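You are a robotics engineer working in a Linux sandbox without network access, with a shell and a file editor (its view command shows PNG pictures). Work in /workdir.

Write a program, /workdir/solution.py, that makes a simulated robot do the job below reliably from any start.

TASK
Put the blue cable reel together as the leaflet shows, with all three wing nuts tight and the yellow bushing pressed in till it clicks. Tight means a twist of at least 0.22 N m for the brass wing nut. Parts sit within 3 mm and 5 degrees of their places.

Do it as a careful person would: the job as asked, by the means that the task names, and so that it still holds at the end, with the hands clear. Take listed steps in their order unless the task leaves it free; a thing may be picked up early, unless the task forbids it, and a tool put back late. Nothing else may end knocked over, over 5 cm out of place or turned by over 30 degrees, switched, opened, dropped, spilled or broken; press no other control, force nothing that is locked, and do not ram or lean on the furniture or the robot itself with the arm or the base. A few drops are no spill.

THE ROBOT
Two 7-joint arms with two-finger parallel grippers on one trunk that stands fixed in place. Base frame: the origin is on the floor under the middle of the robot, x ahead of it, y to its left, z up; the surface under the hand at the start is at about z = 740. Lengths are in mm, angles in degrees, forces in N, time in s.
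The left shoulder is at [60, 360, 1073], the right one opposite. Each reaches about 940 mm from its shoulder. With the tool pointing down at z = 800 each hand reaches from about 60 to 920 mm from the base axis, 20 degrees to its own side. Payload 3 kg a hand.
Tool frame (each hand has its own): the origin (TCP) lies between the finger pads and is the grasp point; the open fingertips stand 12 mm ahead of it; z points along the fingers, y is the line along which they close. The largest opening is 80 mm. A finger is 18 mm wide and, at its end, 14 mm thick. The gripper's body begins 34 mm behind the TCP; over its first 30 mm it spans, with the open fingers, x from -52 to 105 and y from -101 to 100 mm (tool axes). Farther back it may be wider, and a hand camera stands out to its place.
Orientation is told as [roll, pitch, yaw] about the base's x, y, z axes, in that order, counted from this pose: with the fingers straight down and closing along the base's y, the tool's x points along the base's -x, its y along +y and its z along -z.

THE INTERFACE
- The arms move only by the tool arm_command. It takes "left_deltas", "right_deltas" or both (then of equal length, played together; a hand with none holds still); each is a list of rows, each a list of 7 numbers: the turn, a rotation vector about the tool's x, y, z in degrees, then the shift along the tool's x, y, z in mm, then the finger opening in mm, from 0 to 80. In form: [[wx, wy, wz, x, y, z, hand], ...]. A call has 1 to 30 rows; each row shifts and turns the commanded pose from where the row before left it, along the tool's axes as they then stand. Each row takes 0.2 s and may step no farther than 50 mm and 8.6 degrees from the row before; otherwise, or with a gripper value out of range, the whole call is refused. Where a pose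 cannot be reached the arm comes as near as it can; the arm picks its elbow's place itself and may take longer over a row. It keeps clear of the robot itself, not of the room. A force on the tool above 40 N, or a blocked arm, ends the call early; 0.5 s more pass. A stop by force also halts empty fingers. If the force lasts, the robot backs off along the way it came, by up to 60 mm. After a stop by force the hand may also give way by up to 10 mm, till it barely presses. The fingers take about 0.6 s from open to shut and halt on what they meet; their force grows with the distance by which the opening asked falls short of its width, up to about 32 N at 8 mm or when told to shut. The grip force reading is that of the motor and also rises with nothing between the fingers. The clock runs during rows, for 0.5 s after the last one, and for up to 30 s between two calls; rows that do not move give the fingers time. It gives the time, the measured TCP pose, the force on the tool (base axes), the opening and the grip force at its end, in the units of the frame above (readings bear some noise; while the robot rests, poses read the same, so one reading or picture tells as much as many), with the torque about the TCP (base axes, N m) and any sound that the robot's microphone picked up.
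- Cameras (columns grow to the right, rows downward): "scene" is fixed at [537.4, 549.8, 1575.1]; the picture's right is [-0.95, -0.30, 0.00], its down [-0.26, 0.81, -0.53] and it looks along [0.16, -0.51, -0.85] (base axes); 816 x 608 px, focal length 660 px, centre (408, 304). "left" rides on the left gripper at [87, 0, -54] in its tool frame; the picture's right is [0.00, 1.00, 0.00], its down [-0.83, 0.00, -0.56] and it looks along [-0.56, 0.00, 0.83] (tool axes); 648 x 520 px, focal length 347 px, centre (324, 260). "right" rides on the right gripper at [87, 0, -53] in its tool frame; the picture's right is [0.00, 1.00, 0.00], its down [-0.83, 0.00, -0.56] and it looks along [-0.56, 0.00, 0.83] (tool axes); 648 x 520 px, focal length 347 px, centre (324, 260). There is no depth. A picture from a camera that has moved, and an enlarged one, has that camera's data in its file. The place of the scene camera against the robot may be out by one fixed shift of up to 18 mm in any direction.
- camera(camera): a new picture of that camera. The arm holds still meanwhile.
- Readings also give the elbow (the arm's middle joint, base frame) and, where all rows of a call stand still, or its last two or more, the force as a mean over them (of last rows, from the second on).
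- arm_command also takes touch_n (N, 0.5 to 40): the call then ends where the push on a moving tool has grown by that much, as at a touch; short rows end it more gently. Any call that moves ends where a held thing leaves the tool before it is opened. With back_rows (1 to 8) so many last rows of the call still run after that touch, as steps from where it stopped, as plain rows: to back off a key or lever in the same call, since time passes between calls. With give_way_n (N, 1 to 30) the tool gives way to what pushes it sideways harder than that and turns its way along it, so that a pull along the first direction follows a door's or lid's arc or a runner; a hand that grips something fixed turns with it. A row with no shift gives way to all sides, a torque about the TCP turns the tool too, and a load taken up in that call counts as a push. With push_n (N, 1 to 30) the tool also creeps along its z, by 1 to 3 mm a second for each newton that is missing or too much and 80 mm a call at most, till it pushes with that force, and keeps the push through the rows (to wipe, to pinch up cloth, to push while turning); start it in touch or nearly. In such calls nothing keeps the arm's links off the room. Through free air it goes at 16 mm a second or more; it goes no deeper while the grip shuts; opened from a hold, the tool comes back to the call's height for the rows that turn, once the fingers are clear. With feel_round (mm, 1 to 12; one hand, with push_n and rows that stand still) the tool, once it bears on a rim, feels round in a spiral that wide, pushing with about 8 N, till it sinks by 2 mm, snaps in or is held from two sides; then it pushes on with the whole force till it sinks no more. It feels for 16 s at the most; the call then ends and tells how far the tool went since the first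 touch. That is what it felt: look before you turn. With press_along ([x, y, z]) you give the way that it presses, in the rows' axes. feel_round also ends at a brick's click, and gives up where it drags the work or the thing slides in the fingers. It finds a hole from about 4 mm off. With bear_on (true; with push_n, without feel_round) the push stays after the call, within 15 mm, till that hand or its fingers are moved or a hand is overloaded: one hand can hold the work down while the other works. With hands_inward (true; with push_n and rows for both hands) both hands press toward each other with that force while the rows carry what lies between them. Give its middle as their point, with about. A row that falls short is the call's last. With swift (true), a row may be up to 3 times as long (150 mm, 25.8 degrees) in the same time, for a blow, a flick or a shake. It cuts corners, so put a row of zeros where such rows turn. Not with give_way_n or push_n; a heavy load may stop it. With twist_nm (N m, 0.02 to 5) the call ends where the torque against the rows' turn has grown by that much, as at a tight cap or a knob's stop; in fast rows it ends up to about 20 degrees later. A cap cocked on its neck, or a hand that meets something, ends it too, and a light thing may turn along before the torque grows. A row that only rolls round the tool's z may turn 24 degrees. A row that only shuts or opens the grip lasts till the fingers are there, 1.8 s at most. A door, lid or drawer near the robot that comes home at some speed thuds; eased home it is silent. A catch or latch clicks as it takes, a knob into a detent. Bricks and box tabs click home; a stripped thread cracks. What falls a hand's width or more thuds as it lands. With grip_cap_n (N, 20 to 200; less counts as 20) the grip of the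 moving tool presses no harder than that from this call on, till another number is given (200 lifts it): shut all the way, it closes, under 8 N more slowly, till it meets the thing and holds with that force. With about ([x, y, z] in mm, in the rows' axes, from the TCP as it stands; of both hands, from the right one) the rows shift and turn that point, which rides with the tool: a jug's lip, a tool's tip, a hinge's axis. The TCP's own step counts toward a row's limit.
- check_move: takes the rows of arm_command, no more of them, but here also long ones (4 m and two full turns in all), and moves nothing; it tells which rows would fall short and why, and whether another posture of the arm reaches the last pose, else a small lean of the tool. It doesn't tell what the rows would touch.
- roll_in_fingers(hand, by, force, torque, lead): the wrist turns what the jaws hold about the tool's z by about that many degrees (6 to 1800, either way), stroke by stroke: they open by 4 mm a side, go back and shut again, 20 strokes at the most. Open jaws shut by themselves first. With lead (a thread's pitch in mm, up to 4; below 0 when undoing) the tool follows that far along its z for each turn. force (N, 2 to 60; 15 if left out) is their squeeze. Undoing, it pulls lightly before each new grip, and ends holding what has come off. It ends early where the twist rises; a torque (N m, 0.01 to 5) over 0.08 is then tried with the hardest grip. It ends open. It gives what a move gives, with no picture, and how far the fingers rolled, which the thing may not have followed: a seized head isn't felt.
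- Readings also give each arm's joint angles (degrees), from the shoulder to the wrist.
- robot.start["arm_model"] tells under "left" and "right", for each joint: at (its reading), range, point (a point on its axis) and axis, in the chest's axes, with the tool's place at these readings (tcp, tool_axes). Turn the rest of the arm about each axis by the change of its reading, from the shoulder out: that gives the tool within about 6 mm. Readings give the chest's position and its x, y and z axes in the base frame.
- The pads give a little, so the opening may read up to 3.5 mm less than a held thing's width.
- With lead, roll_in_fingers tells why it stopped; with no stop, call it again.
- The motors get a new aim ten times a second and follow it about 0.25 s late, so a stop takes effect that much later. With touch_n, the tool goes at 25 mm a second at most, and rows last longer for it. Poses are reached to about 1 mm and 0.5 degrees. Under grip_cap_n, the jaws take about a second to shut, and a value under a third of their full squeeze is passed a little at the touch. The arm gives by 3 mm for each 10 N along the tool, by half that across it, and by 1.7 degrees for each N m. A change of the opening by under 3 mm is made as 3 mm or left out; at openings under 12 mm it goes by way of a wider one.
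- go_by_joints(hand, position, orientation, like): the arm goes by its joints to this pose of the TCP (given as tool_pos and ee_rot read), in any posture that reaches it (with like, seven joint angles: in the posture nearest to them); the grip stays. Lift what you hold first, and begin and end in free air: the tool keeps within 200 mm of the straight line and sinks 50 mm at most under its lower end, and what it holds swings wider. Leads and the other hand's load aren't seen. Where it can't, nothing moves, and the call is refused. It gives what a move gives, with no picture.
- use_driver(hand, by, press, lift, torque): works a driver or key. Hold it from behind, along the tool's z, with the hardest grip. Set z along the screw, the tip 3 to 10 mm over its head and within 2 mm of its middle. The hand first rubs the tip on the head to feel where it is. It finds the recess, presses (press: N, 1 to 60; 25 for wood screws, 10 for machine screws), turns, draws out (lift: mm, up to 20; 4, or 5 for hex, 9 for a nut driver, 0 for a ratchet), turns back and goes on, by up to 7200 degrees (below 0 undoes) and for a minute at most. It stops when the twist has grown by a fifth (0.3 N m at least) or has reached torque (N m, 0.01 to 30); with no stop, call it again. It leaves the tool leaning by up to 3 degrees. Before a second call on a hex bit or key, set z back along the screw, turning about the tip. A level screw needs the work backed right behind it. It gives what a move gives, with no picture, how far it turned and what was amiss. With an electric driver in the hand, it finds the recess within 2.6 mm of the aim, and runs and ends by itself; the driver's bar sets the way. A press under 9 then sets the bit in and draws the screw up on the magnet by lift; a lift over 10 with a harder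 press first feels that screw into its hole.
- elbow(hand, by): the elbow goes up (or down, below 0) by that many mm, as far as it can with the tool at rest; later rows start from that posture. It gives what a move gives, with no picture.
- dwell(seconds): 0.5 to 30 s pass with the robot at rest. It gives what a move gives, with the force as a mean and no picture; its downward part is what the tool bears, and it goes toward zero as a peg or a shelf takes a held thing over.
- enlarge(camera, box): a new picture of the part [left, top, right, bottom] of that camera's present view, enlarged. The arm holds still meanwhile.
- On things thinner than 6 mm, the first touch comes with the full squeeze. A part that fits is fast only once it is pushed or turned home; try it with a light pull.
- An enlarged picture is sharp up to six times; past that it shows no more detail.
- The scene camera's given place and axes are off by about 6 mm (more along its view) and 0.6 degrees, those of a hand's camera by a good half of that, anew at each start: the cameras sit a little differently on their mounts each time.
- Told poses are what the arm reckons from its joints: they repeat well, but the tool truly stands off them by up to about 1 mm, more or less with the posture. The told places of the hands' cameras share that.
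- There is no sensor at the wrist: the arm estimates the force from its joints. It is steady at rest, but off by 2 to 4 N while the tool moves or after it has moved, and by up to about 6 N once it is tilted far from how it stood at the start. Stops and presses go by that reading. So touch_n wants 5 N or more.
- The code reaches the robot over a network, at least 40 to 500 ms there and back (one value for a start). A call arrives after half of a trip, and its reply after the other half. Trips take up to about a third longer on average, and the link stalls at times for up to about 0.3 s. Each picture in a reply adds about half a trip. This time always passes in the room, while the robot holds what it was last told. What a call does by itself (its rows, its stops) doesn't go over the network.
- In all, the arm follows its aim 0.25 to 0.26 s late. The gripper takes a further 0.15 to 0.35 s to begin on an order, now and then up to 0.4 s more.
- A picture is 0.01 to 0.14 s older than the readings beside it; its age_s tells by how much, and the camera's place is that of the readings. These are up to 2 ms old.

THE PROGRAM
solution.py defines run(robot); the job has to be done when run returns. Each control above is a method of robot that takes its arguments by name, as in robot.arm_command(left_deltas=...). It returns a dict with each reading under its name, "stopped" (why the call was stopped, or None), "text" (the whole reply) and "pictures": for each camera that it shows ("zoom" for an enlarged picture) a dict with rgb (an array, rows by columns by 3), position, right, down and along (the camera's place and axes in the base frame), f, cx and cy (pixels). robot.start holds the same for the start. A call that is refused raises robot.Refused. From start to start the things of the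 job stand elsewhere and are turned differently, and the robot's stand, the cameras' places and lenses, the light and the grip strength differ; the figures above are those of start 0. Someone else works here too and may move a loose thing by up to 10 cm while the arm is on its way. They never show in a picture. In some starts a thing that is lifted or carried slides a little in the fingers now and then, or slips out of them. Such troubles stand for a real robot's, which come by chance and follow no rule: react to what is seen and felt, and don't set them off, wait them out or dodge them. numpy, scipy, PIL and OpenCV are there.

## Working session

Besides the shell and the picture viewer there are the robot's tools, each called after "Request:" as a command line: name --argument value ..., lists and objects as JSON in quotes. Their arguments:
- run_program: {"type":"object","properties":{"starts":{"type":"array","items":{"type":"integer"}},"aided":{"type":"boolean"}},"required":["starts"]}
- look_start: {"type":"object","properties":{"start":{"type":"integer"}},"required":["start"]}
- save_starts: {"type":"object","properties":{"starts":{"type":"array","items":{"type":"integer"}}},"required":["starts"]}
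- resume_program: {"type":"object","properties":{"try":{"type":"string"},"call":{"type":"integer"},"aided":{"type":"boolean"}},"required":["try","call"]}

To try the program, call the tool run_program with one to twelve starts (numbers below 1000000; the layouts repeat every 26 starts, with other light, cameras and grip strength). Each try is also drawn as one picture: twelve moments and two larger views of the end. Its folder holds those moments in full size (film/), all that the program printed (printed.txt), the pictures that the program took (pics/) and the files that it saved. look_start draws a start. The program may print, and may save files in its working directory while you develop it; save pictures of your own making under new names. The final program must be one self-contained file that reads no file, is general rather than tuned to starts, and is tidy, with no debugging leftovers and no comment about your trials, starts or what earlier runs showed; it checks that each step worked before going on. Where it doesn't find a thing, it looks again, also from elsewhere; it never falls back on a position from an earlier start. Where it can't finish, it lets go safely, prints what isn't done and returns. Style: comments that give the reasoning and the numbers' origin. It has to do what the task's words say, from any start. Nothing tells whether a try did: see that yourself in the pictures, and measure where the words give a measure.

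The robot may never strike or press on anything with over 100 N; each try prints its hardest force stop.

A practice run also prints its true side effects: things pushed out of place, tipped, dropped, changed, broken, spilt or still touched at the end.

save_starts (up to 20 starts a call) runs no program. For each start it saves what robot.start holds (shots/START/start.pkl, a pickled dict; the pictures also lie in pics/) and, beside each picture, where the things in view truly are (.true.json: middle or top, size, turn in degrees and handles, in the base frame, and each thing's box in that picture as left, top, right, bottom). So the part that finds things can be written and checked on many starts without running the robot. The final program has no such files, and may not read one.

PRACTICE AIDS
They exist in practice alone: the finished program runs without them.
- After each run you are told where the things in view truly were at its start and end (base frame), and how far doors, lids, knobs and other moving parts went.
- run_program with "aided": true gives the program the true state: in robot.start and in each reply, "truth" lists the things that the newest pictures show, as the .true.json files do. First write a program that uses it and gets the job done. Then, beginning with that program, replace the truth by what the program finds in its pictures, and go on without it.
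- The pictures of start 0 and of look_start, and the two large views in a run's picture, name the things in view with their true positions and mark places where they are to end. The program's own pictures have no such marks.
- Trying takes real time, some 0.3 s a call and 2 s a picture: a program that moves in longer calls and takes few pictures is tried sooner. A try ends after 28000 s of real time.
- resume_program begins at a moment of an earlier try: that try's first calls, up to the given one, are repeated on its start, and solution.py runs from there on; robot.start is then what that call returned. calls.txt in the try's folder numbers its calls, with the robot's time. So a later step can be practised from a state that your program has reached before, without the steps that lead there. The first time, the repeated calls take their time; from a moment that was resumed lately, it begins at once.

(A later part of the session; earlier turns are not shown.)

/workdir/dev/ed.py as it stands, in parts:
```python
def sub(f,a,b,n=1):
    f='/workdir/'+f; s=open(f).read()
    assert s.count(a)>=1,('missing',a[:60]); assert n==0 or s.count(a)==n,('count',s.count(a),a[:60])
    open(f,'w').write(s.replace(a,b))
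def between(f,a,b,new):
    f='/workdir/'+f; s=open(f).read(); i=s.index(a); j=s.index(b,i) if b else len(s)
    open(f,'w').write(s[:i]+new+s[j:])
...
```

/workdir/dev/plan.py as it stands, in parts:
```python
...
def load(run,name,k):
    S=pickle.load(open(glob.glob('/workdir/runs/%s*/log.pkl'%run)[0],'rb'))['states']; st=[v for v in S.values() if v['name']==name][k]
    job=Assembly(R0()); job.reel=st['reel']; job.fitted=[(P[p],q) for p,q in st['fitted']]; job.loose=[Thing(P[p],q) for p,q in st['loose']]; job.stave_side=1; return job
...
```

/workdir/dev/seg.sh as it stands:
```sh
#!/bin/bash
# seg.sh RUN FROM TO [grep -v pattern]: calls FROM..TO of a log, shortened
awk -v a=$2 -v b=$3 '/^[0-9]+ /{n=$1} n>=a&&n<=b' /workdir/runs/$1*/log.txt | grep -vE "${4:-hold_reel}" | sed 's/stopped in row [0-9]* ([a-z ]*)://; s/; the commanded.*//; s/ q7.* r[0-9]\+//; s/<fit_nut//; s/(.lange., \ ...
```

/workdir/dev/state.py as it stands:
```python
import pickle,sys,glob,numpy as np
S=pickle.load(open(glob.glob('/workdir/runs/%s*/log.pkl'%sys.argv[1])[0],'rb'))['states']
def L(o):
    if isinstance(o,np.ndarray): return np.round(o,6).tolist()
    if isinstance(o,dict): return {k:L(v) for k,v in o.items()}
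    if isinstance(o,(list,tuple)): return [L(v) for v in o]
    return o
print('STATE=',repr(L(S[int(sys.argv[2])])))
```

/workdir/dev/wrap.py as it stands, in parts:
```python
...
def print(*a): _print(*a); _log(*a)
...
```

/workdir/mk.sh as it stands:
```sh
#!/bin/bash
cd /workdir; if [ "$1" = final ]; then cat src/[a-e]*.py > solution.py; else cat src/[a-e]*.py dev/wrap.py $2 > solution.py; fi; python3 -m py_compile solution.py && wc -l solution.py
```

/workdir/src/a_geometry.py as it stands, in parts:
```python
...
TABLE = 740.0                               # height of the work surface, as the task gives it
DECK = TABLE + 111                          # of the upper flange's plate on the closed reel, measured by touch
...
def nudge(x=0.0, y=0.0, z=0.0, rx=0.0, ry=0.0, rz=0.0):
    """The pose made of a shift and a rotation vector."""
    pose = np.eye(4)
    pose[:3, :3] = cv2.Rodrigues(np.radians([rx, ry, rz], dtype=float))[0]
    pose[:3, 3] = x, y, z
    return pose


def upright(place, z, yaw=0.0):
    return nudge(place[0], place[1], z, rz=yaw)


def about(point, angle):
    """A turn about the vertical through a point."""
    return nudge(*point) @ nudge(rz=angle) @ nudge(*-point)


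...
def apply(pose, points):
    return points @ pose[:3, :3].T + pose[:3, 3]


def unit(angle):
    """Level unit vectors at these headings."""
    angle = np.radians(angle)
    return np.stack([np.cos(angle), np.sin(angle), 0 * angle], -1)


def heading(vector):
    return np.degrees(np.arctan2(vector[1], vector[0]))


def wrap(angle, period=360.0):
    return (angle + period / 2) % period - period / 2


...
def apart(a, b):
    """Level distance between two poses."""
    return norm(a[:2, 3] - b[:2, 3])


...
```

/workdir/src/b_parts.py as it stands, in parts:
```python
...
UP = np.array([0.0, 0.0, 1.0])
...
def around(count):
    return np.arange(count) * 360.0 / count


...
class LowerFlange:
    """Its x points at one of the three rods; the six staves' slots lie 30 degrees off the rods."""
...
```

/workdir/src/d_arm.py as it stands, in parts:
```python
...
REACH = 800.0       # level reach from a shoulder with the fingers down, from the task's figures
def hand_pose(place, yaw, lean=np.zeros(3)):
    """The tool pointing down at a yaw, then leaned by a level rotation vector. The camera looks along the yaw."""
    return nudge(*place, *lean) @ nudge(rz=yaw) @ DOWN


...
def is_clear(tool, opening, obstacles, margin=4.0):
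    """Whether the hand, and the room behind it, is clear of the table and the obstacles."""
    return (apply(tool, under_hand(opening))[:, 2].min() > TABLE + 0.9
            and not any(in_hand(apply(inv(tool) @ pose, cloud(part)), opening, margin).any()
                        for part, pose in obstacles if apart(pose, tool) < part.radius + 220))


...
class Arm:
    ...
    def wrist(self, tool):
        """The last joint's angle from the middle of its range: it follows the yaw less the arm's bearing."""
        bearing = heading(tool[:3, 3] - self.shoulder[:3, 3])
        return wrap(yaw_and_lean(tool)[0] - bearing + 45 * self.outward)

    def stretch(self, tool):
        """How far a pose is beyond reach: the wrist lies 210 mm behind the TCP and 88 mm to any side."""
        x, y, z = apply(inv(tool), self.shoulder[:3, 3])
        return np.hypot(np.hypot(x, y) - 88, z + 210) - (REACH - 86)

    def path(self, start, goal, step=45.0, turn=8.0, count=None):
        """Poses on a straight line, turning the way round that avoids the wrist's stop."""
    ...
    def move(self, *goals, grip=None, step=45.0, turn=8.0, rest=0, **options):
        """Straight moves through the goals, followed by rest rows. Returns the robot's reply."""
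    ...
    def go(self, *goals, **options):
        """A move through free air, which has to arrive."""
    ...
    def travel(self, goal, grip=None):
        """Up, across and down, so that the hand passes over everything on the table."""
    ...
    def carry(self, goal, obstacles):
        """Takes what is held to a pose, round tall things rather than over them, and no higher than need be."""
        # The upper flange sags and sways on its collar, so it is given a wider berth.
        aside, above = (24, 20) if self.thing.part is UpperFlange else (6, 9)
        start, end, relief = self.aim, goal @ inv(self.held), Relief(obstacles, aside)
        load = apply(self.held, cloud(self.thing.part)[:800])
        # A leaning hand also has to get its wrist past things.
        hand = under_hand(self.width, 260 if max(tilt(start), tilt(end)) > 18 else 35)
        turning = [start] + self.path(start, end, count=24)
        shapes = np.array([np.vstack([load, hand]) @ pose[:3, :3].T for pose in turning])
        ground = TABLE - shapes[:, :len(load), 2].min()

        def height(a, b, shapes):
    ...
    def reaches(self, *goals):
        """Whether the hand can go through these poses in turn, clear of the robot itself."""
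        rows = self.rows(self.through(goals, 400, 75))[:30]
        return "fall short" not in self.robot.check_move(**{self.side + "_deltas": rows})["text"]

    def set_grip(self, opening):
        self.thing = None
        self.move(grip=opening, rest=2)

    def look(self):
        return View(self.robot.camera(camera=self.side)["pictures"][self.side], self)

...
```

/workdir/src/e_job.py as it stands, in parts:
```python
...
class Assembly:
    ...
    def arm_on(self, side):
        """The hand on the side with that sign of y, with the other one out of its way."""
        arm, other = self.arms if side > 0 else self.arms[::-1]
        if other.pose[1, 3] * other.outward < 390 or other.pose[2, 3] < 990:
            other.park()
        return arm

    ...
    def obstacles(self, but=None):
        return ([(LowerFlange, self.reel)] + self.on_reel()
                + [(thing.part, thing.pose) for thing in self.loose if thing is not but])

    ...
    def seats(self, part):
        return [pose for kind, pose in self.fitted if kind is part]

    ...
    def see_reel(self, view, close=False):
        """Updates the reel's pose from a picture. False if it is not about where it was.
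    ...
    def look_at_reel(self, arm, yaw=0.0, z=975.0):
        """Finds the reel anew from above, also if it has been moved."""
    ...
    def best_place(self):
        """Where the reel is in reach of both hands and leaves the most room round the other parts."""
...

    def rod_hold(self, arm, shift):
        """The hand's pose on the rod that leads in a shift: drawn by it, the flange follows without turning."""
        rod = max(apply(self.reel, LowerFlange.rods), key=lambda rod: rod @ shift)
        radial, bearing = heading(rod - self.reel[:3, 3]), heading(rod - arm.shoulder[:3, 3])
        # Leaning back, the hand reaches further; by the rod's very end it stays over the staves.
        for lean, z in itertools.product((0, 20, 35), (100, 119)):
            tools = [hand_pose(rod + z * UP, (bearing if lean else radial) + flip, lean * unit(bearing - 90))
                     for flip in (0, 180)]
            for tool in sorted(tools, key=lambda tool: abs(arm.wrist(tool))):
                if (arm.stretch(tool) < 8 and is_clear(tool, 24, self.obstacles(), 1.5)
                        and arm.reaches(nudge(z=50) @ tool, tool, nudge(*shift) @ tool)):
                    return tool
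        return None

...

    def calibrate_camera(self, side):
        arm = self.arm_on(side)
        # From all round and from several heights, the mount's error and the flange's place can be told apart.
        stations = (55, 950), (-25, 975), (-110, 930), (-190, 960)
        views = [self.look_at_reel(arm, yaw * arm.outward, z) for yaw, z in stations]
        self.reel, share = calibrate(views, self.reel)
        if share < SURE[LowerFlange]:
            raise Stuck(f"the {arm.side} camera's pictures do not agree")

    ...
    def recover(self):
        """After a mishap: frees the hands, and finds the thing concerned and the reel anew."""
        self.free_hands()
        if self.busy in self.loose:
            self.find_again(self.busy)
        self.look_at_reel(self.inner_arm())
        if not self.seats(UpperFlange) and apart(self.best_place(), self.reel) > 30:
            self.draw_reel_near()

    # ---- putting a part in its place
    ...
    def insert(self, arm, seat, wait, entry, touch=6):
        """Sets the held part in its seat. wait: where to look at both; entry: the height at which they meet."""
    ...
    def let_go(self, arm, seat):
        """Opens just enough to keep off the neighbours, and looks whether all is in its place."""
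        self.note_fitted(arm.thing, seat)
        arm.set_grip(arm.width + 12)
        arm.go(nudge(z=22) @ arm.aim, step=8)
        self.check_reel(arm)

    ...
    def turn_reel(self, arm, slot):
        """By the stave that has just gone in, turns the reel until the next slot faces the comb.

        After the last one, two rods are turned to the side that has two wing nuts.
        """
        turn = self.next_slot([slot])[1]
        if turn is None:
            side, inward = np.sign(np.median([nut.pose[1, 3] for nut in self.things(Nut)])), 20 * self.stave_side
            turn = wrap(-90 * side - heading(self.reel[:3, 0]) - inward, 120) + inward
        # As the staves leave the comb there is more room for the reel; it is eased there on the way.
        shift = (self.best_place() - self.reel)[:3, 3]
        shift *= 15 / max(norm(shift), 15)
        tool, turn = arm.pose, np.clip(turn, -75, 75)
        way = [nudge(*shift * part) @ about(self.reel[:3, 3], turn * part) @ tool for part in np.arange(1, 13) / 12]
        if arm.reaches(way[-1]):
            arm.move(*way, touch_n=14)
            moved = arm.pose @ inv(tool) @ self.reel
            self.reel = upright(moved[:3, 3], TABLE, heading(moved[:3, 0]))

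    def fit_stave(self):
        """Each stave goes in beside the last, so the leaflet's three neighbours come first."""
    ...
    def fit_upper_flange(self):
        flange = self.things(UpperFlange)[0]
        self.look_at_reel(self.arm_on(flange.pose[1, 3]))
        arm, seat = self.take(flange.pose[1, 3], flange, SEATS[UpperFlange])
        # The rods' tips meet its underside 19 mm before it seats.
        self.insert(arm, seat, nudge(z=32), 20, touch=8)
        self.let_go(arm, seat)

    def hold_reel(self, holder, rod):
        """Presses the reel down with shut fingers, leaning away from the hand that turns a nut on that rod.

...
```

```bash
cd /workdir && cat > dev/slides.py <<'P'
import pickle,glob,numpy as np,sys
H={'barrel stave':94,'axle tube':90,'brass wing nut':18,'axle bushing':22,'upper reel flange':30}
rows=[]
for f in sorted(glob.glob('runs/0[45]*/log.pkl')):
    try: S=pickle.load(open(f,'rb'))
    except Exception: continue
    prev=-99
    for v in S['views']:
        if not v['who'].startswith('see_held') or not v['truth']: continue
        first=v['n']-prev>12; prev=v['n']
        if not first: continue
        T=v['tool']; 
        if T[2,2]>-0.999: continue
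        c=[(np.linalg.norm(np.array(t['centre'])[:2]-T[:2,3]),t) for t in v['truth'] if t['name'] in H and abs(t['centre'][2]-T[2,3])<70]
        if not c: continue
        d,t=min(c,key=lambda x:x[0])
        if d>25: continue
        rows.append((t['name'],f[5:17],v['n'],T[2,3]-t['centre'][2],d,t.get('tilt') or 0))
for k in H:
    R=[r for r in rows if r[0]==k]
    if not R: continue
    m=np.median([r[3] for r in R]); print(k,len(R),'median drop',round(m,1))
    print('   ',[(r[1][:3]+r[1][9:],r[2],round(r[3]-m),round(r[4]),r[5]) for r in R if abs(r[3]-m)>2.5 or r[5]>3])
P
python3 dev/slides.py
```

```text
barrel stave 266 median drop 44.3
    [('0413/l', 62, 10, 5, 7), ('04310/', 128, 9, 6, 1), ('04531/', 199, 8, 3, 0), ('04531/', 645, 1, 4, 180), ('05564/', 192, 5, 4, 0), ('05581/', 157, 9, 10, 16), ('05581/', 246, 3, 4, 0)]
axle tube 48 median drop 37.7
    []
brass wing nut 139 median drop 6.4
    []
axle bushing 19 median drop 15.2
    []
upper reel flange 71 median drop 14.2
    [('04310/', 458, 38, 1, 0), ('0436/l', 468, 39, 0, 0), ('04412/', 599, 39, 1, 0), ('0448/l', 442, 40, 0, 0), ('0449/l', 437, 39, 1, 0), ('04531/', 899, 39, 1, 0), ('04532/', 433, 38, 0, 0), ('04536/', 425, 39, 0, 0), ('04538/', 476, 38, 1, 0), ('05454/', 452, 38, 0, 0), ('05455/', 448, 39, 1, 0), ('05456/', 446, 39, 0, 0), ('05457/', 482, 38, 1, 0), ('05462/', 431, 39, 0, 0), ('05463/', 219, 4, 1, 0), ('05463/', 490, 39, 1, 0), ('05564/', 495, 39, 1, 0), ('05578/', 446, 40, 1, 0), ('05580/', 453, 39, 1, 0), ('05582/', 449, 39, 1, 0), ('05583/', 441, 39, 1, 0), ('05585/', 445, 40, 1, 0), ('05588/', 448, 39, 0, 0)]
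```

```bash
cd /workdir && cat src/b_parts.py | sed -n 1,317p
```

```text
# ---------------------------------------------------------------- the parts' shapes
# Sizes were measured in close pictures of the parts. Each part's frame has its origin in the
# middle of its foot and z up. An edge is an array with one row for each sample: point, tangent,
# outward direction, and the mix of red, green, blue and warmth that is higher inside than outside.

BLUE = np.array([-1.0, 0.0, 1.0, 0.0])
YELLOW = np.array([0.0, 0.0, 0.0, 1.0])     # brass and the bushing are warmer than wood, also in shade
PALE = np.array([0.0, 0.0, 1.0, 0.0])       # bare steel has more blue than wood or the flanges
LIGHT = np.array([0.5, 0.5, 0.5, 0.0])
ANY = np.zeros(4)                           # for edges whose contrast depends on the background
UP = np.array([0.0, 0.0, 1.0])


def edge(points, tangents, outward, tint):
    columns = np.broadcast_arrays(np.reshape(points, (-1, 3)), tangents, outward)
    return np.hstack([*columns, np.tile(tint, (len(columns[0]), 1))])


def arc(radius, z, angles, tint, centre=0.0):
    return edge(centre + radius * unit(angles) + z * UP, unit(angles + 90), unit(angles), tint)


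def line(start, end, count, outward, tint):
    start, end = np.asarray(start, float), np.asarray(end, float)
    points = start + np.outer((np.arange(count) + 0.5) / count, end - start)
    return edge(points, (end - start) / norm(end - start), outward, tint)


def around(count):
    return np.arange(count) * 360.0 / count


def facing(eye, radius, count, centre=0.0):
    """Headings round an upright cylinder: those that face the eye, and the others."""
    angles = around(count)
    near = unit(angles) @ (eye - centre) > radius
    return angles[near], angles[~near]


def flanks(eye, radius, low, high, count, tint, centre=0.0):
    """The two outlines of an upright cylinder as the eye sees it."""
    offset = (eye - centre)[:2]
    spread = np.degrees(np.arccos(radius / max(norm(offset), radius)))
    sides = unit(heading(offset) + np.array([-spread, spread]))
    return np.vstack([line(centre + radius * side + low * UP, centre + radius * side + high * UP,
                           count, side, tint) for side in sides])


def in_ring(points, inner, outer, low, high, centre=(0.0, 0.0)):
    radius = np.hypot(points[..., 0] - centre[0], points[..., 1] - centre[1])
    return (radius >= inner) & (radius < outer) & (points[..., 2] > low) & (points[..., 2] < high)


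class Rod:
    """A tie rod of the lower flange. Its last 15 mm are bright thread with a tapered tip."""
    name, radius, height, symmetry = "tie rod", 3.0, 122.0, 0

    @staticmethod
    def edges(eye, centre=np.zeros(3)):
        towards = heading(eye - centre)
        return np.vstack([flanks(eye, 3, 112, 119, 6, PALE, centre),
                          arc(2, 122, towards + np.linspace(130, 230, 6), PALE, centre)])

    @staticmethod
    def solid(points):
        return in_ring(points, 0, 3, 0, 120)


class LowerFlange:
    """Its x points at one of the three rods; the six staves' slots lie 30 degrees off the rods."""
    name, radius, height, symmetry = "lower flange", 120.0, 122.0, 120
    crown = np.vstack([arc(120, 10, around(180), BLUE), arc(75.7, 10, around(60), -PALE)])
    rods = 54 * unit(around(3))

    @classmethod
    def edges(cls, eye):
        # The groove is dark. Its outer wall's chamfer is lit only where it faces the eye.
        angles = around(60) + 3
        steepness = (unit(angles) @ eye - 76) / eye[2]
        return np.vstack([
            arc(120, 8.2, facing(eye, 120, 72)[1], BLUE),
            arc(75.7, 14, angles[steepness < -0.25], -PALE),
            arc(77.3, 16.7, angles[steepness > 0], -PALE),
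            arc(65.7, 16.7, heading(eye) + np.linspace(75, 285, 30), PALE),
            arc(7.6, 30, around(12), -BLUE),                                # the spigot's dark end
            *[Rod.edges(eye, rod) for rod in cls.rods],
            *[arc(3, 107.3, heading(eye - rod) + np.linspace(-30, 30, 3), PALE, rod) for rod in cls.rods]])

    @classmethod
    def solid(cls, points):
        rods = np.any([Rod.solid(points - rod) for rod in cls.rods], 0)
        walls = in_ring(points, 61, 65, 0, 16) | in_ring(points, 78, 82, 0, 16)
        return rods | walls | in_ring(points, 0, 120, 0, 8) | in_ring(points, 0, 12, 0, 28)


class UpperFlange:
    """Its x points at one of the three holes."""
    name, radius, height, symmetry = "upper flange", 120.0, 31.0, 120
    crown = arc(120, 15, around(180), BLUE)

    @classmethod
    def edges(cls, eye):
        return np.vstack([
            arc(119.4, 16.5, facing(eye, 120, 90)[1], BLUE),
            arc(17, 31, around(30), -PALE),                                 # the collar's bore
            arc(22.6, 31, heading(eye) + np.linspace(-55, 55, 12), PALE),
            *[cls.hole(eye, rod) for rod in LowerFlange.rods]])

    @staticmethod
    def hole(eye, centre):
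        return arc(4, 15, around(12), -PALE, centre)

    @staticmethod
    def solid(points):
        return in_ring(points, 17, 120, 8, 15) | in_ring(points, 17, 22.6, 0, 31) | in_ring(points, 64, 80, 0, 9)


class ClosedReel(UpperFlange):
    """The upper flange in its place, where the rods' bright tips fill its holes."""

    @staticmethod
    def hole(eye, centre):
        return Rod.edges(eye, centre - 96 * UP)


class Tube:
    name, radius, height, symmetry = "axle tube", 16.0, 91.0, 0
    crown = np.vstack([arc(16, 91, around(30), PALE), arc(13, 91, around(30), -PALE)])

    @classmethod
    def edges(cls, eye):
        return np.vstack([cls.crown, flanks(eye, 16, 10, 85, 12, ANY),
                          arc(16, 0, heading(eye) + np.linspace(-60, 60, 12), ANY)])

    @staticmethod
    def solid(points):
        return in_ring(points, 13, 16, 0, 91)


class Stave:
    """A sector of the barrel. Its origin is in the middle of the wall and its x points outward."""
    name, radius, height, symmetry = "stave", 36.0, 95.0, 360
    axis = np.array([-71.5, 0.0, 0.0])
    inner, outer, half = 68.0, 75.0, 28.25
    crown = np.vstack([arc(outer, 95, np.linspace(-27, 27, 20), LIGHT, axis),
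                       arc(inner, 95, np.linspace(-27, 27, 20), -LIGHT, axis)])

    @classmethod
    def edges(cls, eye):
        angles = np.linspace(-26, 26, 18)
        found = [arc(radius, z, angles[::step], ANY, cls.axis)
                 for radius in (cls.inner, cls.outer) for z, step in ((95, 1), (0, 2))]
        for sign in (-1, 1):
            along = unit(sign * (cls.half + 90))
            a, b = (cls.axis + radius * unit(sign * cls.half) for radius in (cls.inner, cls.outer))
            found += [line(a + z * UP, b + z * UP, count, along, ANY) for z, count in ((0, 5), (95, 9))]
            found += [line(corner + 5 * UP, corner + 95 * UP, 12, along, ANY) for corner in (a, b)]
        back = flanks(eye, cls.outer, 5, 95, 12, ANY, cls.axis)
        return np.vstack([*found, back[back[:, 6] > np.cos(np.radians(cls.half))]])

    @classmethod
    def solid(cls, points):
        points = points - cls.axis
        return (in_ring(points, cls.inner, cls.outer, 0, 95)
                & (abs(points[..., 1]) < points[..., 0] * np.tan(np.radians(cls.half))))


class HeldStave(Stave):
    """In the fingers, only a stave's short end edges tell how far it has slid, so they count threefold."""

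    @classmethod
    def edges(cls, eye):
        edges = Stave.edges(eye)
        ends = edges[(edges[:, 5] == 0) & (abs(edges[:, 7]) > 0.8)]
        return np.vstack([edges, ends, ends])


class Nut:
    """Its x runs along the wings."""
    name, radius, height, symmetry = "wing nut", 17.0, 19.0, 180
    on_side = 119.0     # its tilt when it rests on the hub's rim and the wings' tips
    crown = np.vstack([arc(7.5, 8, around(20), YELLOW), arc(3.35, 8, around(12), -LIGHT)])
    wing = np.array([(7.5, 2.0), (11.8, 2.5), (16.9, 10.7), (17.1, 15.5), (16.1, 18.6), (10.0, 18.4),
                     (5.7, 8.0)])           # outline of a wing: distance from the axis, height

    @classmethod
    def edges(cls, eye):
        near, far = facing(eye, 7.5, 24)
        found = [arc(3.35, 8.1, around(14), -LIGHT), arc(7.5, 0, near, YELLOW), arc(7.5, 8.1, far, YELLOW),
                 flanks(eye, 7.5, 1, 7, 3, YELLOW)]
        for end, side in itertools.product((-1, 1), repeat=2):
            corners = np.array([(end * x, side * 1.7, z) for x, z in cls.wing[1:]])
            for a, b in zip(corners, corners[1:]):
                outward = end * np.cross([0, 1, 0], b - a) / norm(b - a)
                # An edge is part of the outline where just one of its two faces is seen.
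                rim_seen, face_seen = outward @ (eye - a) > 0, side * (eye - a)[1] > 0
                if rim_seen != face_seen:
                    found.append(line(a, b, int(norm(b - a) / 2) + 1,
                                      [0, side, 0] if rim_seen else outward, YELLOW))
        return np.vstack(found)

    @staticmethod
    def solid(points):
        x, y, z = np.moveaxis(abs(points), -1, 0)
        wings = (y < 1.7) & (x < 17) & (x > 2.5 + 0.41 * z) & (z > 1.6 * x - 16.4) & (z < 18.5)
        return wings & (points[..., 2] > 2) | in_ring(points, 3.35, 7.5, 0, 8.1)


class Bushing:
    name, radius, height, symmetry = "bushing", 21.0, 22.0, 0
    crown = np.vstack([arc(20.5, 21, around(40), YELLOW), arc(9, 21, around(20), -LIGHT)])

    @staticmethod
    def edges(eye):
        return np.vstack([arc(9, 22, around(24), -LIGHT), arc(20, 22, facing(eye, 20, 40)[1], YELLOW),
                          arc(15.6, 0, heading(eye) + np.linspace(-45, 45, 10), YELLOW),
                          flanks(eye, 21, 13, 20, 4, YELLOW)])

    @staticmethod
    def solid(points):
        return in_ring(points, 9, 15.6, 0, 22) | in_ring(points, 9, 21, 11.7, 21)


class Comb:
    """The stand that the staves come in; only ever an obstacle. Its x is the staves' x."""
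    name, radius, height = "comb", 138.0, 24.0
    steps = (63, 0), (-63, 0), (0, 104), (0, -104)      # from a stave to its neighbours

    @staticmethod
    def solid(points):
        x, y, z = points[..., 0], abs(points[..., 1]), points[..., 2]
        # Each stave stands between a short post and a long bar.
        posts = (abs(wrap(x + 8.5, 63)) < 4) & (abs(y - 52) < 8) | (abs(wrap(x - 10.5, 63)) < 4) & (abs(y - 52) < 25)
        return (abs(x) < 96) & (y < 101) & (z > 0) & (z < np.where(posts, 24, 8))


def end_for_end(part):
    """The turn after which a stave or the tube is the same as before."""
    return nudge(z=part.height, rx=180)


@functools.lru_cache(None)
def cloud(part):
    """Points that fill a part, close enough together to catch a rod; shuffled, so that any slice is a fair sample."""
    across, up = np.arange(-part.radius, part.radius + 1, 3.0), np.arange(part.height - 0.3, 0, -2.0)
    points = np.stack(np.meshgrid(across, across, up), -1).reshape(-1, 3)
    return np.random.default_rng(0).permutation(points[part.solid(points)])


@functools.lru_cache(None)
def skin(part):
    """Points just under a part's surface, and their spacing."""
    step = max(part.radius, part.height) / 90
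    across = np.arange(-part.radius - step, part.radius + 2 * step, step)
    up = np.arange(-step / 2, part.height + step, step)
    points = np.stack(np.meshgrid(across, across, up), -1)
    inside = part.solid(points)
    return points[inside & ~binary_erosion(inside)], step


def middle_of(part, pose):
    return apply(pose, UP * part.height / 2)


def lowest(part, pose):
    """The height of a part's lowest point."""
    return apply(pose, skin(part)[0])[:, 2].min()


def footprint(part, pose):
    return apply(pose, cloud(part)[:2000])[:, :2]


def outline(part, eye, count=60):
    """The edge round a part as the eye sees it, from whichever side."""
    points, step = skin(part)
    towards = eye - UP * part.height / 2
    axes = Rotation.align_vectors(towards, UP)[0].as_matrix()
    seen = (points - eye) @ axes
    cells = np.round(seen[:, :2] / seen[:, 2:] * -norm(towards) / (1.5 * step)).astype(int)
    cells -= cells.min(0) - 2
    owner = np.full(cells.max(0)[::-1] + 3, -1)
    owner[cells[:, 1], cells[:, 0]] = np.arange(len(points))
    border = max(cv2.findContours(np.uint8(owner >= 0), cv2.RETR_EXTERNAL, cv2.CHAIN_APPROX_NONE)[0], key=len)[:, 0]
    picks = np.arange(count) * len(border) // count
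    tangents = (np.roll(border, 4, 0) - np.roll(border, -4, 0))[picks] @ axes[:, :2].T
    tangents /= norm(tangents, axis=1, keepdims=True) + 1e-9
    outward = np.cross(tangents, axes[:, 2])
    return edge(points[owner[border[picks, 1], border[picks, 0]]] + step * outward, tangents, outward,
                YELLOW if part in (Nut, Bushing) else ANY)


def under_hand(opening, depth=35):
    """Points of the tool's frame on the fingers and in the body, up to that far behind the TCP."""
    layers = -np.arange(34, depth, 22)
    body = [*itertools.product(np.linspace(-32, 32, 7), np.linspace(-101, 101, 18), layers),
            *itertools.product(np.linspace(-52, 105, 14), np.linspace(-30, 30, 6), layers)]
    finger = (0, FINGERTIP), (7, FINGERTIP), (14, FINGERTIP), (22, -10), (30, -18), (38, -26)
    fingers = [(x, side * (opening / 2 + y), z) for x in (-9, 0, 9) for side in (-1, 1) for y, z in finger]
    return np.array(body + fingers)


def in_hand(points, opening, margin=0.0):
    """Which points of the tool's frame lie in the fingers, their slanting links or the body.

    Within the bounds that the task gives, the body is seen to be a cross: a slab along y and the
    camera's bracket along x. The wrist behind it is taken to fill the bounds.
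    """
    x, z = points[..., 0], points[..., 2]
    y = abs(points[..., 1]) - opening / 2
    fingers = ((abs(x) < 9 + margin) & (z < FINGERTIP + min(margin, 1)) & (y > -margin)
               & (y < 14 + margin + np.maximum(-z - 2, 0)) & (y > -z - 18 - margin))
    body = ((x > -52 - margin) & (x < 105 + margin) & (abs(points[..., 1]) < 101 + margin)
            & ((abs(x) < 32 + margin) | (abs(points[..., 1]) < 30 + margin) | (z < -100)))
    return np.where(z < -34 + margin, body, fingers)
```

```bash
cd /workdir && cat dev/ed.py; cat dev/res.sh; cat src/a_geometry.py | sed -n 1,109p
```

```text
def sub(f,a,b,n=1):
    f='/workdir/'+f; s=open(f).read()
    assert s.count(a)>=1,('missing',a[:60]); assert n==0 or s.count(a)==n,('count',s.count(a),a[:60])
    open(f,'w').write(s.replace(a,b))
def between(f,a,b,new):
    f='/workdir/'+f; s=open(f).read(); i=s.index(a); j=s.index(b,i) if b else len(s)
    open(f,'w').write(s[:i]+new+s[j:])
A,B,C,D,E='src/a_geometry.py','src/b_parts.py','src/c_vision.py','src/d_arm.py','src/e_job.py'
#!/bin/bash
# res.sh RUN CALL [extra python]: builds a solution that goes on from a saved state
cd /workdir; (python3 dev/state.py $1 $2; echo "$3"; cat <<'E2'
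def experiment(robot):
    job=_resume(robot,STATE)
    if STATE['name'].startswith('astray'): job.busy=job.loose[int(STATE['name'].split()[1])]; job.recover()
    globals()['Assembly']=lambda r: job
    _run(robot)
E2
) > /tmp/x.py; ./mk.sh dev /tmp/x.py
"""Puts the blue cable reel together in the leaflet's order: axle tube, three staves, the other
three staves, upper flange, three wing nuts, bushing.

Parts are found with the hand cameras, by fitting models of their edges to the pictures. Each one
is looked at just before it is gripped and again in the fingers, is set down by touch, and is
checked in its place. Lengths are in mm, angles in degrees, forces in N and torques in N m. Poses
are 4 x 4 matrices in the base frame.
"""
import collections
import contextlib
import functools
import itertools
import re

import cv2
import numpy as np
from numpy.linalg import inv, norm
from scipy.ndimage import binary_erosion, gaussian_filter1d, maximum_filter
from scipy.spatial.transform import Rotation

TABLE = 740.0                               # height of the work surface, as the task gives it
DECK = TABLE + 111                          # of the upper flange's plate on the closed reel, measured by touch
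BRINK = 570.0                               # least x for things on the table: its edge is seen 37 mm nearer
DOWN = np.diag([-1.0, 1.0, -1.0, 1.0])      # the tool at orientation [0, 0, 0]
FINGERTIP = 13.3                            # ahead of the TCP, measured by touching the table


class Stuck(Exception):
    """A step could not be done, retries included."""


class Astray(Exception):
    """A thing is not where it was taken to be, on the table or in the fingers."""

    def __init__(self, thing):
        super().__init__(f"the {thing.part.name} goes astray")
        self.thing = thing


# ---------------------------------------------------------------- poses

def nudge(x=0.0, y=0.0, z=0.0, rx=0.0, ry=0.0, rz=0.0):
    """The pose made of a shift and a rotation vector."""
    pose = np.eye(4)
    pose[:3, :3] = cv2.Rodrigues(np.radians([rx, ry, rz], dtype=float))[0]
    pose[:3, 3] = x, y, z
    return pose


def upright(place, z, yaw=0.0):
    return nudge(place[0], place[1], z, rz=yaw)


def about(point, angle):
    """A turn about the vertical through a point."""
    return nudge(*point) @ nudge(rz=angle) @ nudge(*-point)


def at_height(pose, z):
    return nudge(z=z - pose[2, 3]) @ pose


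def apply(pose, points):
    return points @ pose[:3, :3].T + pose[:3, 3]


def unit(angle):
    """Level unit vectors at these headings."""
    angle = np.radians(angle)
    return np.stack([np.cos(angle), np.sin(angle), 0 * angle], -1)


def heading(vector):
    return np.degrees(np.arctan2(vector[1], vector[0]))


def wrap(angle, period=360.0):
    return (angle + period / 2) % period - period / 2


def turn_of(pose):
    return Rotation.from_matrix(pose[:3, :3]).as_rotvec(degrees=True)


def tilt(pose):
    """Angle between a pose's z and the vertical, whichever way it points."""
    return np.degrees(np.arccos(min(abs(pose[2, 2]), 1.0)))


def apart(a, b):
    """Level distance between two poses."""
    return norm(a[:2, 3] - b[:2, 3])


def distinct(poses, distance):
    """The poses, less those that lie within the distance of an earlier one."""
    kept = []
    for pose in poses:
        if all(apart(pose, other) > distance for other in kept):
            kept.append(pose)
    return kept


def grid(span, step, axes=np.eye(3)[:2]):
    """Shifts on a square grid along two axes."""
    ticks = np.arange(-(span // step), span // step + 1) * step
    return np.array(list(itertools.product(ticks, ticks))) @ axes
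```

```bash
cd /workdir && python3 - <<'P'
import sys; sys.path.insert(0,'dev')
from ed import *
between(E,'    def rod_hold(self, arm, shift):','    def calibrate_camera','''    def rod_turn(self):
        """The least turn after which no rod of the closed reel points at the robot or away from it.

        Opposite such a rod, the hand that has to hold the reel would be out of its reach.
        """
        return wrap(30 - heading(self.reel[:3, 0]), 60) if self.seats(UpperFlange) else 0.0

    def is_badly_placed(self):
        if not self.seats(UpperFlange):
            return apart(self.best_place(), self.reel) > 30
        return (abs(self.rod_turn()) > 12 or self.reel[0, 3] < 650
                or any(apart(self.reel, arm.shoulder) > REACH - 30 for arm in self.arms))

    def reel_hold(self, arm, shift):
        """The hand's pose and opening for sliding the reel.

        The closed reel is taken by its collar. The open one is taken by the rod that leads in the
        shift: drawn by that, the flange follows without turning.
        """
        if self.seats(UpperFlange):
            place, heights, yaws, opening = self.reel[:3, 3], (127, 130), around(12), 56
        else:
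            # By the rod's very end the hand stays over the staves.
            place = max(apply(self.reel, LowerFlange.rods), key=lambda rod: rod @ shift)
            heights, yaws, opening = (100, 119), heading(place - self.reel[:3, 3]) + around(2), 24
        bearing = heading(place - arm.shoulder[:3, 3])
        # Leaning back, the hand reaches further.
        for lean, z in itertools.product((0, 20, 35), heights):
            tools = [hand_pose(place + z * UP, yaw, lean * unit(bearing - 90))
                     for yaw in (bearing + around(2) if lean else yaws)]
            for tool in sorted(tools, key=lambda tool: abs(arm.wrist(tool))):
                if (arm.stretch(tool) < 8 and is_clear(tool, opening, self.obstacles(), 1.5)
                        and arm.reaches(nudge(z=50) @ tool, tool, nudge(*shift) @ tool)):
                    return tool, opening
        return None, None

    def follow_hand(self, arm, start):
        """Updates the reel's pose after the hand has moved it from that pose on."""
        moved = arm.pose @ inv(start) @ self.reel
        self.reel = upright(moved[:3, 3], TABLE, heading(moved[:3, 0]))

    def draw_reel_near(self):
        """Slides the reel into the hands' common reach, as far as that can be done."""
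        closed = bool(self.seats(UpperFlange))
        arm = self.arm_on(self.reel[1, 3] if closed else self.stave_side)
        riders = [(thing, inv(self.reel) @ thing.pose) for thing in self.loose if thing.pose[2, 3] > DECK - 5]
        self.look_at_reel(arm)
        for _ in range(4):
            shift, turn = (self.best_place() - self.reel)[:3, 3], self.rod_turn()
            tool, opening = self.reel_hold(arm, shift) if norm(shift) > 12 or abs(turn) > 8 else (None, None)
            if tool is None:
                break
            arm.travel(nudge(z=50) @ tool, grip=opening)
            before = self.reel
            if self.see_reel(arm.look(), close=closed):
                tool = self.reel @ inv(before) @ tool
                arm.go(nudge(z=50) @ tool)
                if not arm.move(tool, step=8, touch_n=8)["stopped"]:
                    arm.set_grip(0)
                    if arm.width > 3:
                        arm.move(nudge(*shift) @ about(tool[:3, 3], turn) @ arm.aim, step=8, turn=4, touch_n=12)
                        self.follow_hand(arm, tool)
                    arm.set_grip(opening)
            self.look_at_reel(arm)
            for thing, pose in riders:
                thing.pose = self.reel @ pose

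''')
sub(E,'''            moved = arm.pose @ inv(tool) @ self.reel
            self.reel = upright(moved[:3, 3], TABLE, heading(moved[:3, 0]))

    def fit_stave''','''            self.follow_hand(arm, tool)

    def fit_stave''')
sub(E,'''        if not self.seats(UpperFlange) and apart(self.best_place(), self.reel) > 30:
            self.draw_reel_near()
''','''        if self.is_badly_placed():
            self.draw_reel_near()
''')
sub(E,'''        self.insert(arm, seat, nudge(z=32), 20, touch=8)
        self.let_go(arm, seat)
''','''        self.insert(arm, seat, nudge(z=32), 20, touch=8)
        self.let_go(arm, seat)
        if self.seats(UpperFlange) and self.is_badly_placed():
            self.draw_reel_near()
''')
sub(D,'''        # The upper flange sags and sways on its collar, so it is given a wider berth.
        aside, above = (24, 20) if self.thing.part is UpperFlange else (6, 9)
''','''        # A part may slide by 10 mm in the fingers. The upper flange also sags and sways on its collar.
        aside, above = (24, 20) if self.thing.part is UpperFlange else (8, 16)
''')
P
cat dev/state.py; grep -n "== STATE" runs/055_start81/log.txt | tail -9; dev/res.sh 055_start81 754; awk 'length>120' src/*.py
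```

```text
import pickle,sys,glob,numpy as np
S=pickle.load(open(glob.glob('/workdir/runs/%s*/log.pkl'%sys.argv[1])[0],'rb'))['states']
def L(o):
    if isinstance(o,np.ndarray): return np.round(o,6).tolist()
    if isinstance(o,dict): return {k:L(v) for k,v in o.items()}
    if isinstance(o,(list,tuple)): return [L(v) for v in o]
    return o
print('STATE=',repr(L(S[int(sys.argv[2])])))
1331:== STATE 595 fit_upper_flange
1401:== STATE 659 fit_nut
1491:== STATE 743 stuck
1504:== STATE 754 recover
1519:== STATE 767 stuck
1530:== STATE 778 recover
1545:== STATE 791 stuck
1558:== STATE 802 recover
1573:== STATE 815 stuck
2148 solution.py
```

```bash
cd /workdir && dev/res.sh 055_start81 743
```

```text
2148 solution.py
```

Request:
resume_program --try "055_start81" --call 743 --aided true

```text
start 81: the program ran to its end; ended at 1787 s after 221 calls; force stops 0; side effects: none; picture: runs/056_start81/film.png
truly, at the start (base frame, mm): lower reel flange middle [710.0, 10.0, 801.0], turned -108.0 degrees; barrel stave middle [732.0, 370.0, 795.0], turned -107.0 degrees; barrel stave middle [793.0, 352.0, 795.0], turned -107.0 degrees; barrel stave middle [853.0, 334.0, 795.0], turned -107.0 degrees; barrel stave middle [702.0, 271.0, 795.0], turned -107.0 degrees; barrel stave middle [762.0, 253.0, 795.0], turned -107.0 degrees; barrel stave middle [823.0, 234.0, 795.0], turned -107.0 degrees; axle tube middle [601.0, 231.0, 785.0], turned -94.0 degrees; upper reel flange middle [812.0, -316.0, 755.0], turned -83.0 degrees; axle bushing middle [576.0, -189.0, 751.0], turned -75.0 degrees; brass wing nut middle [567.0, 290.0, 749.0], turned -72.0 degrees; brass wing nut middle [593.0, 365.0, 749.0], turned -80.0 degrees; brass wing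 nut middle [610.0, -319.0, 749.0], turned -129.0 degrees; stave comb middle [779.0, 302.0, 752.0], turned -107.0 degrees
truly, at the end (base frame, mm): lower reel flange middle [717.0, 0.0, 801.0], turned -151.0 degrees; barrel stave middle [650.0, 1.0, 795.0], turned 89.0 degrees; barrel stave middle [752.0, 58.0, 795.0], turned -31.0 degrees; barrel stave middle [684.0, 59.0, 795.0], turned 30.0 degrees; barrel stave middle [681.0, -57.0, 795.0], turned 149.0 degrees; barrel stave middle [784.0, -2.0, 795.0], turned -92.0 degrees; barrel stave middle [750.0, -59.0, 795.0], turned -151.0 degrees; axle tube middle [717.0, 0.0, 802.0], turned -157.0 degrees; upper reel flange middle [717.0, 0.0, 851.0], turned -31.0 degrees; axle bushing middle [717.0, 0.0, 866.0], turned -48.0 degrees; brass wing nut middle [669.0, -26.0, 860.0], turned -94.0 degrees; brass wing nut middle [718.0, 54.0, 860.0], turned -147.0 degrees; brass wing nut middle [763.0, -28.0, 860.0], turned -124.0 degrees
stuck 14 fit_nut the other hand cannot hold the reel
The reel is together.
```

```bash
cd /workdir; N=3 W=150 dev/sum.sh 056 | grep -vE "^min shares"; W=150 FORCE=1 dev/seg.sh 056_start81 14 85 "locate_held|   all|check " | head -90
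```

```text
#### /workdir/runs/056_start81/log.txt
5 check reaches<hold_reel left hand would fall short: row 2, 3 (row 2: the arm is stretched; short by 50.0 mm and 14.0 degrees; no clear posture reach
6 check reaches<hold_reel left hand would fall short: row 2, 3 (row 2: the arm is stretched; short by 91.0 mm and 27.0 degrees; no clear posture reach
7 check reaches<hold_reel left hand would fall short: row 3, 4 (row 3: the arm is stretched; short by 135.0 mm and 40.0 degrees; no clear posture reac
l:nut:0:0 r:ing:0:0 
14:stuck 75:recover 102:nut 167:nut 215:bushing 
twists 87:0.07/w12.9/y152 92:0.21/w12.9/y86 97:0.33/w13.2/y56 162:0.60/w13.2/y-177
!! STUCK fit_nut the other hand cannot hold the reel line ['fit_nut', 'hold_reel']
== STATE 14 stuck
15 r free_hands<recover [658.6 -46.1 929.7] y165.8 l0.1 f [ 0. -0.2 -0.2] m0.03 w 24.0 g 0.1 
16 r look_round<find_again [616.4 -9.6 969.1] y-40.2 l0.3 f [-0.3 -0.8 -1. ] m-0.08 w 80.1 g 0.2 
camera keys ['stopped', 'text', 'taken', 'truth', 'pictures']
18 r look_round<find_again [613.4 -78.2 970.1] y35.2 l0.3 f [-0.4 -1.5 0.2] m-0.12 w 80.1 g 0.0 
20 r look_round<find_again [676.7 -98.2 970. ] y110.1 l0.1 f [-0.3 0.2 0.1] m-0.19 w 80.1 g 0.0 
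22 r look_round<find_again [712.9 -41.5 970.6] y-175.1 l0.1 f [-1.2 -2.1 0.1] m-0.03 w 80.1 g 0.0 
 FOUND wing nut [657.6 -46.2 851. ] y10.4 t0.0 z2 1.00 xup 0.00 ERR [-0.4 0.8 0.5] y-2.6 truetilt 0
24 r look_at_reel<recover [671.4 -38.1 974.7] y0.0 l0.2 f [ 0.3 0.3 -0.4] m-0.07 w 80.1 g 0.1 
 fit locate<see_reel upper flange [25] 0.98 [711.5 -39.4 835.4] y67.2 t0.0 ERR [-0.5 0.6 -0.1] y-0.8 truetilt 0 
26 r look_at_reel<draw_reel_near [671.8 -39.1 974.8] y0.1 l0.2 f [-0.1 0. 0.3] m-0.12 w 80.1 g 0.2 
 fit locate<see_reel upper flange [27] 0.84 [711.8 -39.5 835.5] y67.7 t0.0 ERR [-0.2 0.5 -0. ] y-0.3 truetilt 0 
29 r draw_reel_near<recover [711.9 -39.2 929.7] y59.9 l0.2 f [-0.3 -0.5 0.9] m0.03 w 56.1 g 0.1 
30 r draw_reel_near<recover [711.8 -39.8 917.3] y59.8 l0.1 f [-0.6 -0.2 -1. ] m-0.07 w 56.1 g 0.2 
 fit see_reel<draw_reel_near upper flange [31] 0.67 [711.8 -39.5 835.8] y67.7 t0.0 ERR [-0.2 0.5 0.3] y-0.3 truetilt 0 
32 r draw_reel_near<recover [711.8 -39.7 917.4] y59.8 l0.1 f [-0.5 -0.4 -1.1] m-0.07 w 56.1 g 0.1 
33 r draw_reel_near<recover [711.9 -39.3 867.1] y59.8 l0.1 f [ 0. -1.1 1. ] m-0.05 w 56.1 g 0.0 
34 r draw_reel_near<recover [711.8 -39.4 867.1] y59.8 l0.1 f [ 0.2 -1. 0.9] m-0.16 w 44.4 g 47.3 
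35 r draw_reel_near<recover [669.5 71.5 867.1] y82.3 l0.3 f [-1.3 -5.5 0.3] m-0.14 w 44.1 g 47.7 
36 r draw_reel_near<recover [669.5 71.5 867.1] y82.3 l0.0 f [-0.3 -1.9 0. ] m-0.05 w 56.1 g 0.0 
37 r look_at_reel<draw_reel_near [670. 71.2 930.7] y82.3 l0.1 f [-1. -0.4 -1.7] m-0.08 w 56.1 g 0.0 
38 r look_at_reel<draw_reel_near [629.8 70.9 974.7] y0.1 l0.2 f [-0.5 -1.2 -0.6] m-0.15 w 56.1 g 0.1 
 fit locate<see_reel upper flange [39] 0.75 [669.3 71.1 835.6] y90.6 t0.0 ERR [-0.7 0.1 0.1] y-0.4 truetilt 0 
41 r draw_reel_near<recover [669.5 71.8 930.5] y89.9 l0.2 f [-1. -1. 0.] m-0.15 w 56.1 g 0.1 
42 r draw_reel_near<recover [669.2 71.1 916.5] y89.9 l0.2 f [ 0. -0.2 -0.2] m-0.08 w 56.1 g 0.1 
 fit see_reel<draw_reel_near upper flange [43] 0.69 [669.4 71.4 835.9] y90.6 t0.0 ERR [-0.6 0.4 0.4] y-0.4 truetilt 0 
44 r draw_reel_near<recover [669.5 71.6 917.4] y90.4 l0.3 f [ 0. -0.1 -0.4] m-0.04 w 56.1 g 0.0 
45 r draw_reel_near<recover [669.6 71.7 867.4] y90.4 l0.3 f [ 0.3 -0.7 1.3] m-0.05 w 56.1 g 0.0 
46 r draw_reel_near<recover [669.5 71.7 867.2] y90.3 l0.3 f [0.5 0. 2.2] m-0.02 w 44.7 g 48.1 
47 r draw_reel_near<recover [718.6 0.7 867.2] y89.9 l0.2 f [-1.6 1.6 0.1] m-0.09 w 44.7 g 48.0 
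48 r draw_reel_near<recover [718.6 0.8 867.2] y89.4 l0.2 f [-0.7 0.1 -0.8] m-0.03 w 55.8 g 0.0 
49 r look_at_reel<draw_reel_near [718.5 0.2 929.8] y89.4 l0.2 f [-0.1 -0.9 -1.5] m-0.08 w 55.8 g 0.1 
50 r look_at_reel<draw_reel_near [679.5 1. 976. ] y-0.2 l0.4 f [-0.4 -0.9 -1.7] m-0.13 w 55.8 g 0.1 
 fit locate<see_reel upper flange [51] 0.83 [718.6 0.3 835.5] y90.0 t0.0 ERR [-0.4 0.3 0. ] y-0.0 truetilt 0 
53 r draw_reel_near<recover [718.2 0.9 930.1] y60.2 l0.1 f [-0.8 -0.9 -0.2] m-0.14 w 55.8 g 0.0 
54 r draw_reel_near<recover [717.9 0.1 917.2] y60.2 l0.1 f [ 0.4 -0.7 0.8] m-0.07 w 55.8 g 0.0 
 fit see_reel<draw_reel_near upper flange [55] 0.65 [718.6 0.3 835.9] y90.0 t0.0 ERR [-0.4 0.3 0.4] y0.0 truetilt 0 
56 r draw_reel_near<recover [718.9 -0.1 916.8] y60.1 l0.1 f [ 0.1 -1.4 0.2] m-0.13 w 55.8 g 0.0 
57 r draw_reel_near<recover [718.9 0. 867.2] y60.1 l0.1 f [-0.5 -1.1 -0.2] m-0.15 w 55.8 g 0.0 
58 r draw_reel_near<recover [718.9 0. 867.3] y60.1 l0.0 f [ 0.6 -0.8 0. ] m-0.19 w 44.7 g 48.1 
59 r draw_reel_near<recover [669.8 71.3 867.3] y60.2 l0.1 f [-0.2 -6.1 2.3] m-0.07 w 44.7 g 48.0 
60 r draw_reel_near<recover [669.7 71.9 867.6] y60.1 l0.1 f [ 0.1 -0.5 0.4] m-0.02 w 55.8 g 0.1 
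61 r look_at_reel<draw_reel_near [669.3 72.4 930.3] y60.1 l0.1 f [-0.4 -1.7 -1.8] m-0.05 w 55.8 g 0.1 
62 r look_at_reel<draw_reel_near [630. 70.5 974.5] y-0.1 l0.3 f [ 1. -0.8 -0.3] m-0.16 w 55.8 g 0.1 
 fit locate<see_reel upper flange [63] 0.71 [669.3 71.4 835.6] y90.2 t0.0 ERR [-0.7 0.4 0.1] y0.2 truetilt 0 
65 r draw_reel_near<recover [670. 70.7 930.7] y89.8 l0.1 f [-0.8 -1.2 0.7] m-0.05 w 55.8 g 0.0 
66 r draw_reel_near<recover [669.9 70.9 917.8] y89.8 l0.1 f [ 0.4 -2.1 0.6] m-0.03 w 55.8 g 0.0 
 fit see_reel<draw_reel_near upper flange [67] 0.59 [669.1 71.8 835.6] y90.2 t0.0 ERR [-0.9 0.8 0.1] y0.2 truetilt 0 
68 r draw_reel_near<recover [668.7 71.7 916.7] y90.3 l0.1 f [ 0.5 -2.3 0.4] m-0.05 w 55.8 g 0.0 
69 r draw_reel_near<recover [669.4 71.5 867.3] y90.2 l0.1 f [-0.3 -1.3 0.2] m0.03 w 55.8 g 0.0 
70 r draw_reel_near<recover [669.3 71.6 867.4] y90.2 l0.1 f [ 0.6 -1.4 0.5] m0.01 w 44.7 g 47.6 
71 r draw_reel_near<recover [717.9 0.2 867.4] y90.3 l0.1 f [0.3 2.3 0.1] m0.11 w 44.7 g 47.7 
72 r draw_reel_near<recover [717.8 0.2 867.4] y89.8 l0.1 f [-0.4 0.7 0.1] m0.02 w 55.8 g 0.2 
73 r look_at_reel<draw_reel_near [718. 0.1 930.2] y89.8 l0.2 f [-0.7 -1.8 -0.1] m-0.10 w 55.8 g 0.2 
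74 r look_at_reel<draw_reel_near [676.9 0.4 974. ] y-0.2 l0.1 f [ 0.6 -2.8 -1.1] m-0.13 w 55.8 g 0.1 
 fit locate<see_reel upper flange [75] 0.77 [717.3 -0.4 835.4] y89.6 t0.0 ERR [-0.7 -0.4 -0.1] y-0.4 truetilt 0 
== STATE 75 recover
76 r take_up [670.3 -27.4 931.5] y-171.9 l0.1 f [-1.4 0. -0.1] m-0.23 w 23.7 g 0.1 
77 r take_up [670.2 -27. 889. ] y-172.0 l0.1 f [-0.1 -1. -0.3] m-0.04 w 23.7 g 0.1 
78 r wind_back<take_up [670.7 -27.3 870.1] y-172.0 l0.1 f [-0.6 -0.5 1.2] m-0.11 w 23.7 g 0.1 
80 l hold_reel [770.9 146.3 974.9] y-110.2 l37.9 f [-1.1 2.8 1.3] m0.28 w 0.0 g 35.5 
81 l hold_reel [750.2 90.1 876.9] y-110.1 l37.9 f [-0.7 2. 1.4] m0.20 w 0.0 g 35.5 
82 l hold_reel [750.5 89.6 865.9] y-110.1 l37.9 f [-1.1 2.8 1.1] m0.38 w 0.0 g 34.7 touch
83 l hold_reel [750.6 89.6 865.8] y-110.2 l38.0 f [-5.2 3.7 14.6] m0.38 w 0.0 g 35.5 
84 r tighten [669.5 -27.2 868.9] y-172.0 l0.2 f [-0.8 -1.1 0.1] m0.00 w 23.7 g 0.1 
85 r tighten [668.8 -27.2 868.1] y-171.9 l0.1 f [-2.6 -1.2 0.1] m0.03 w 12.9 g 48.3 
```

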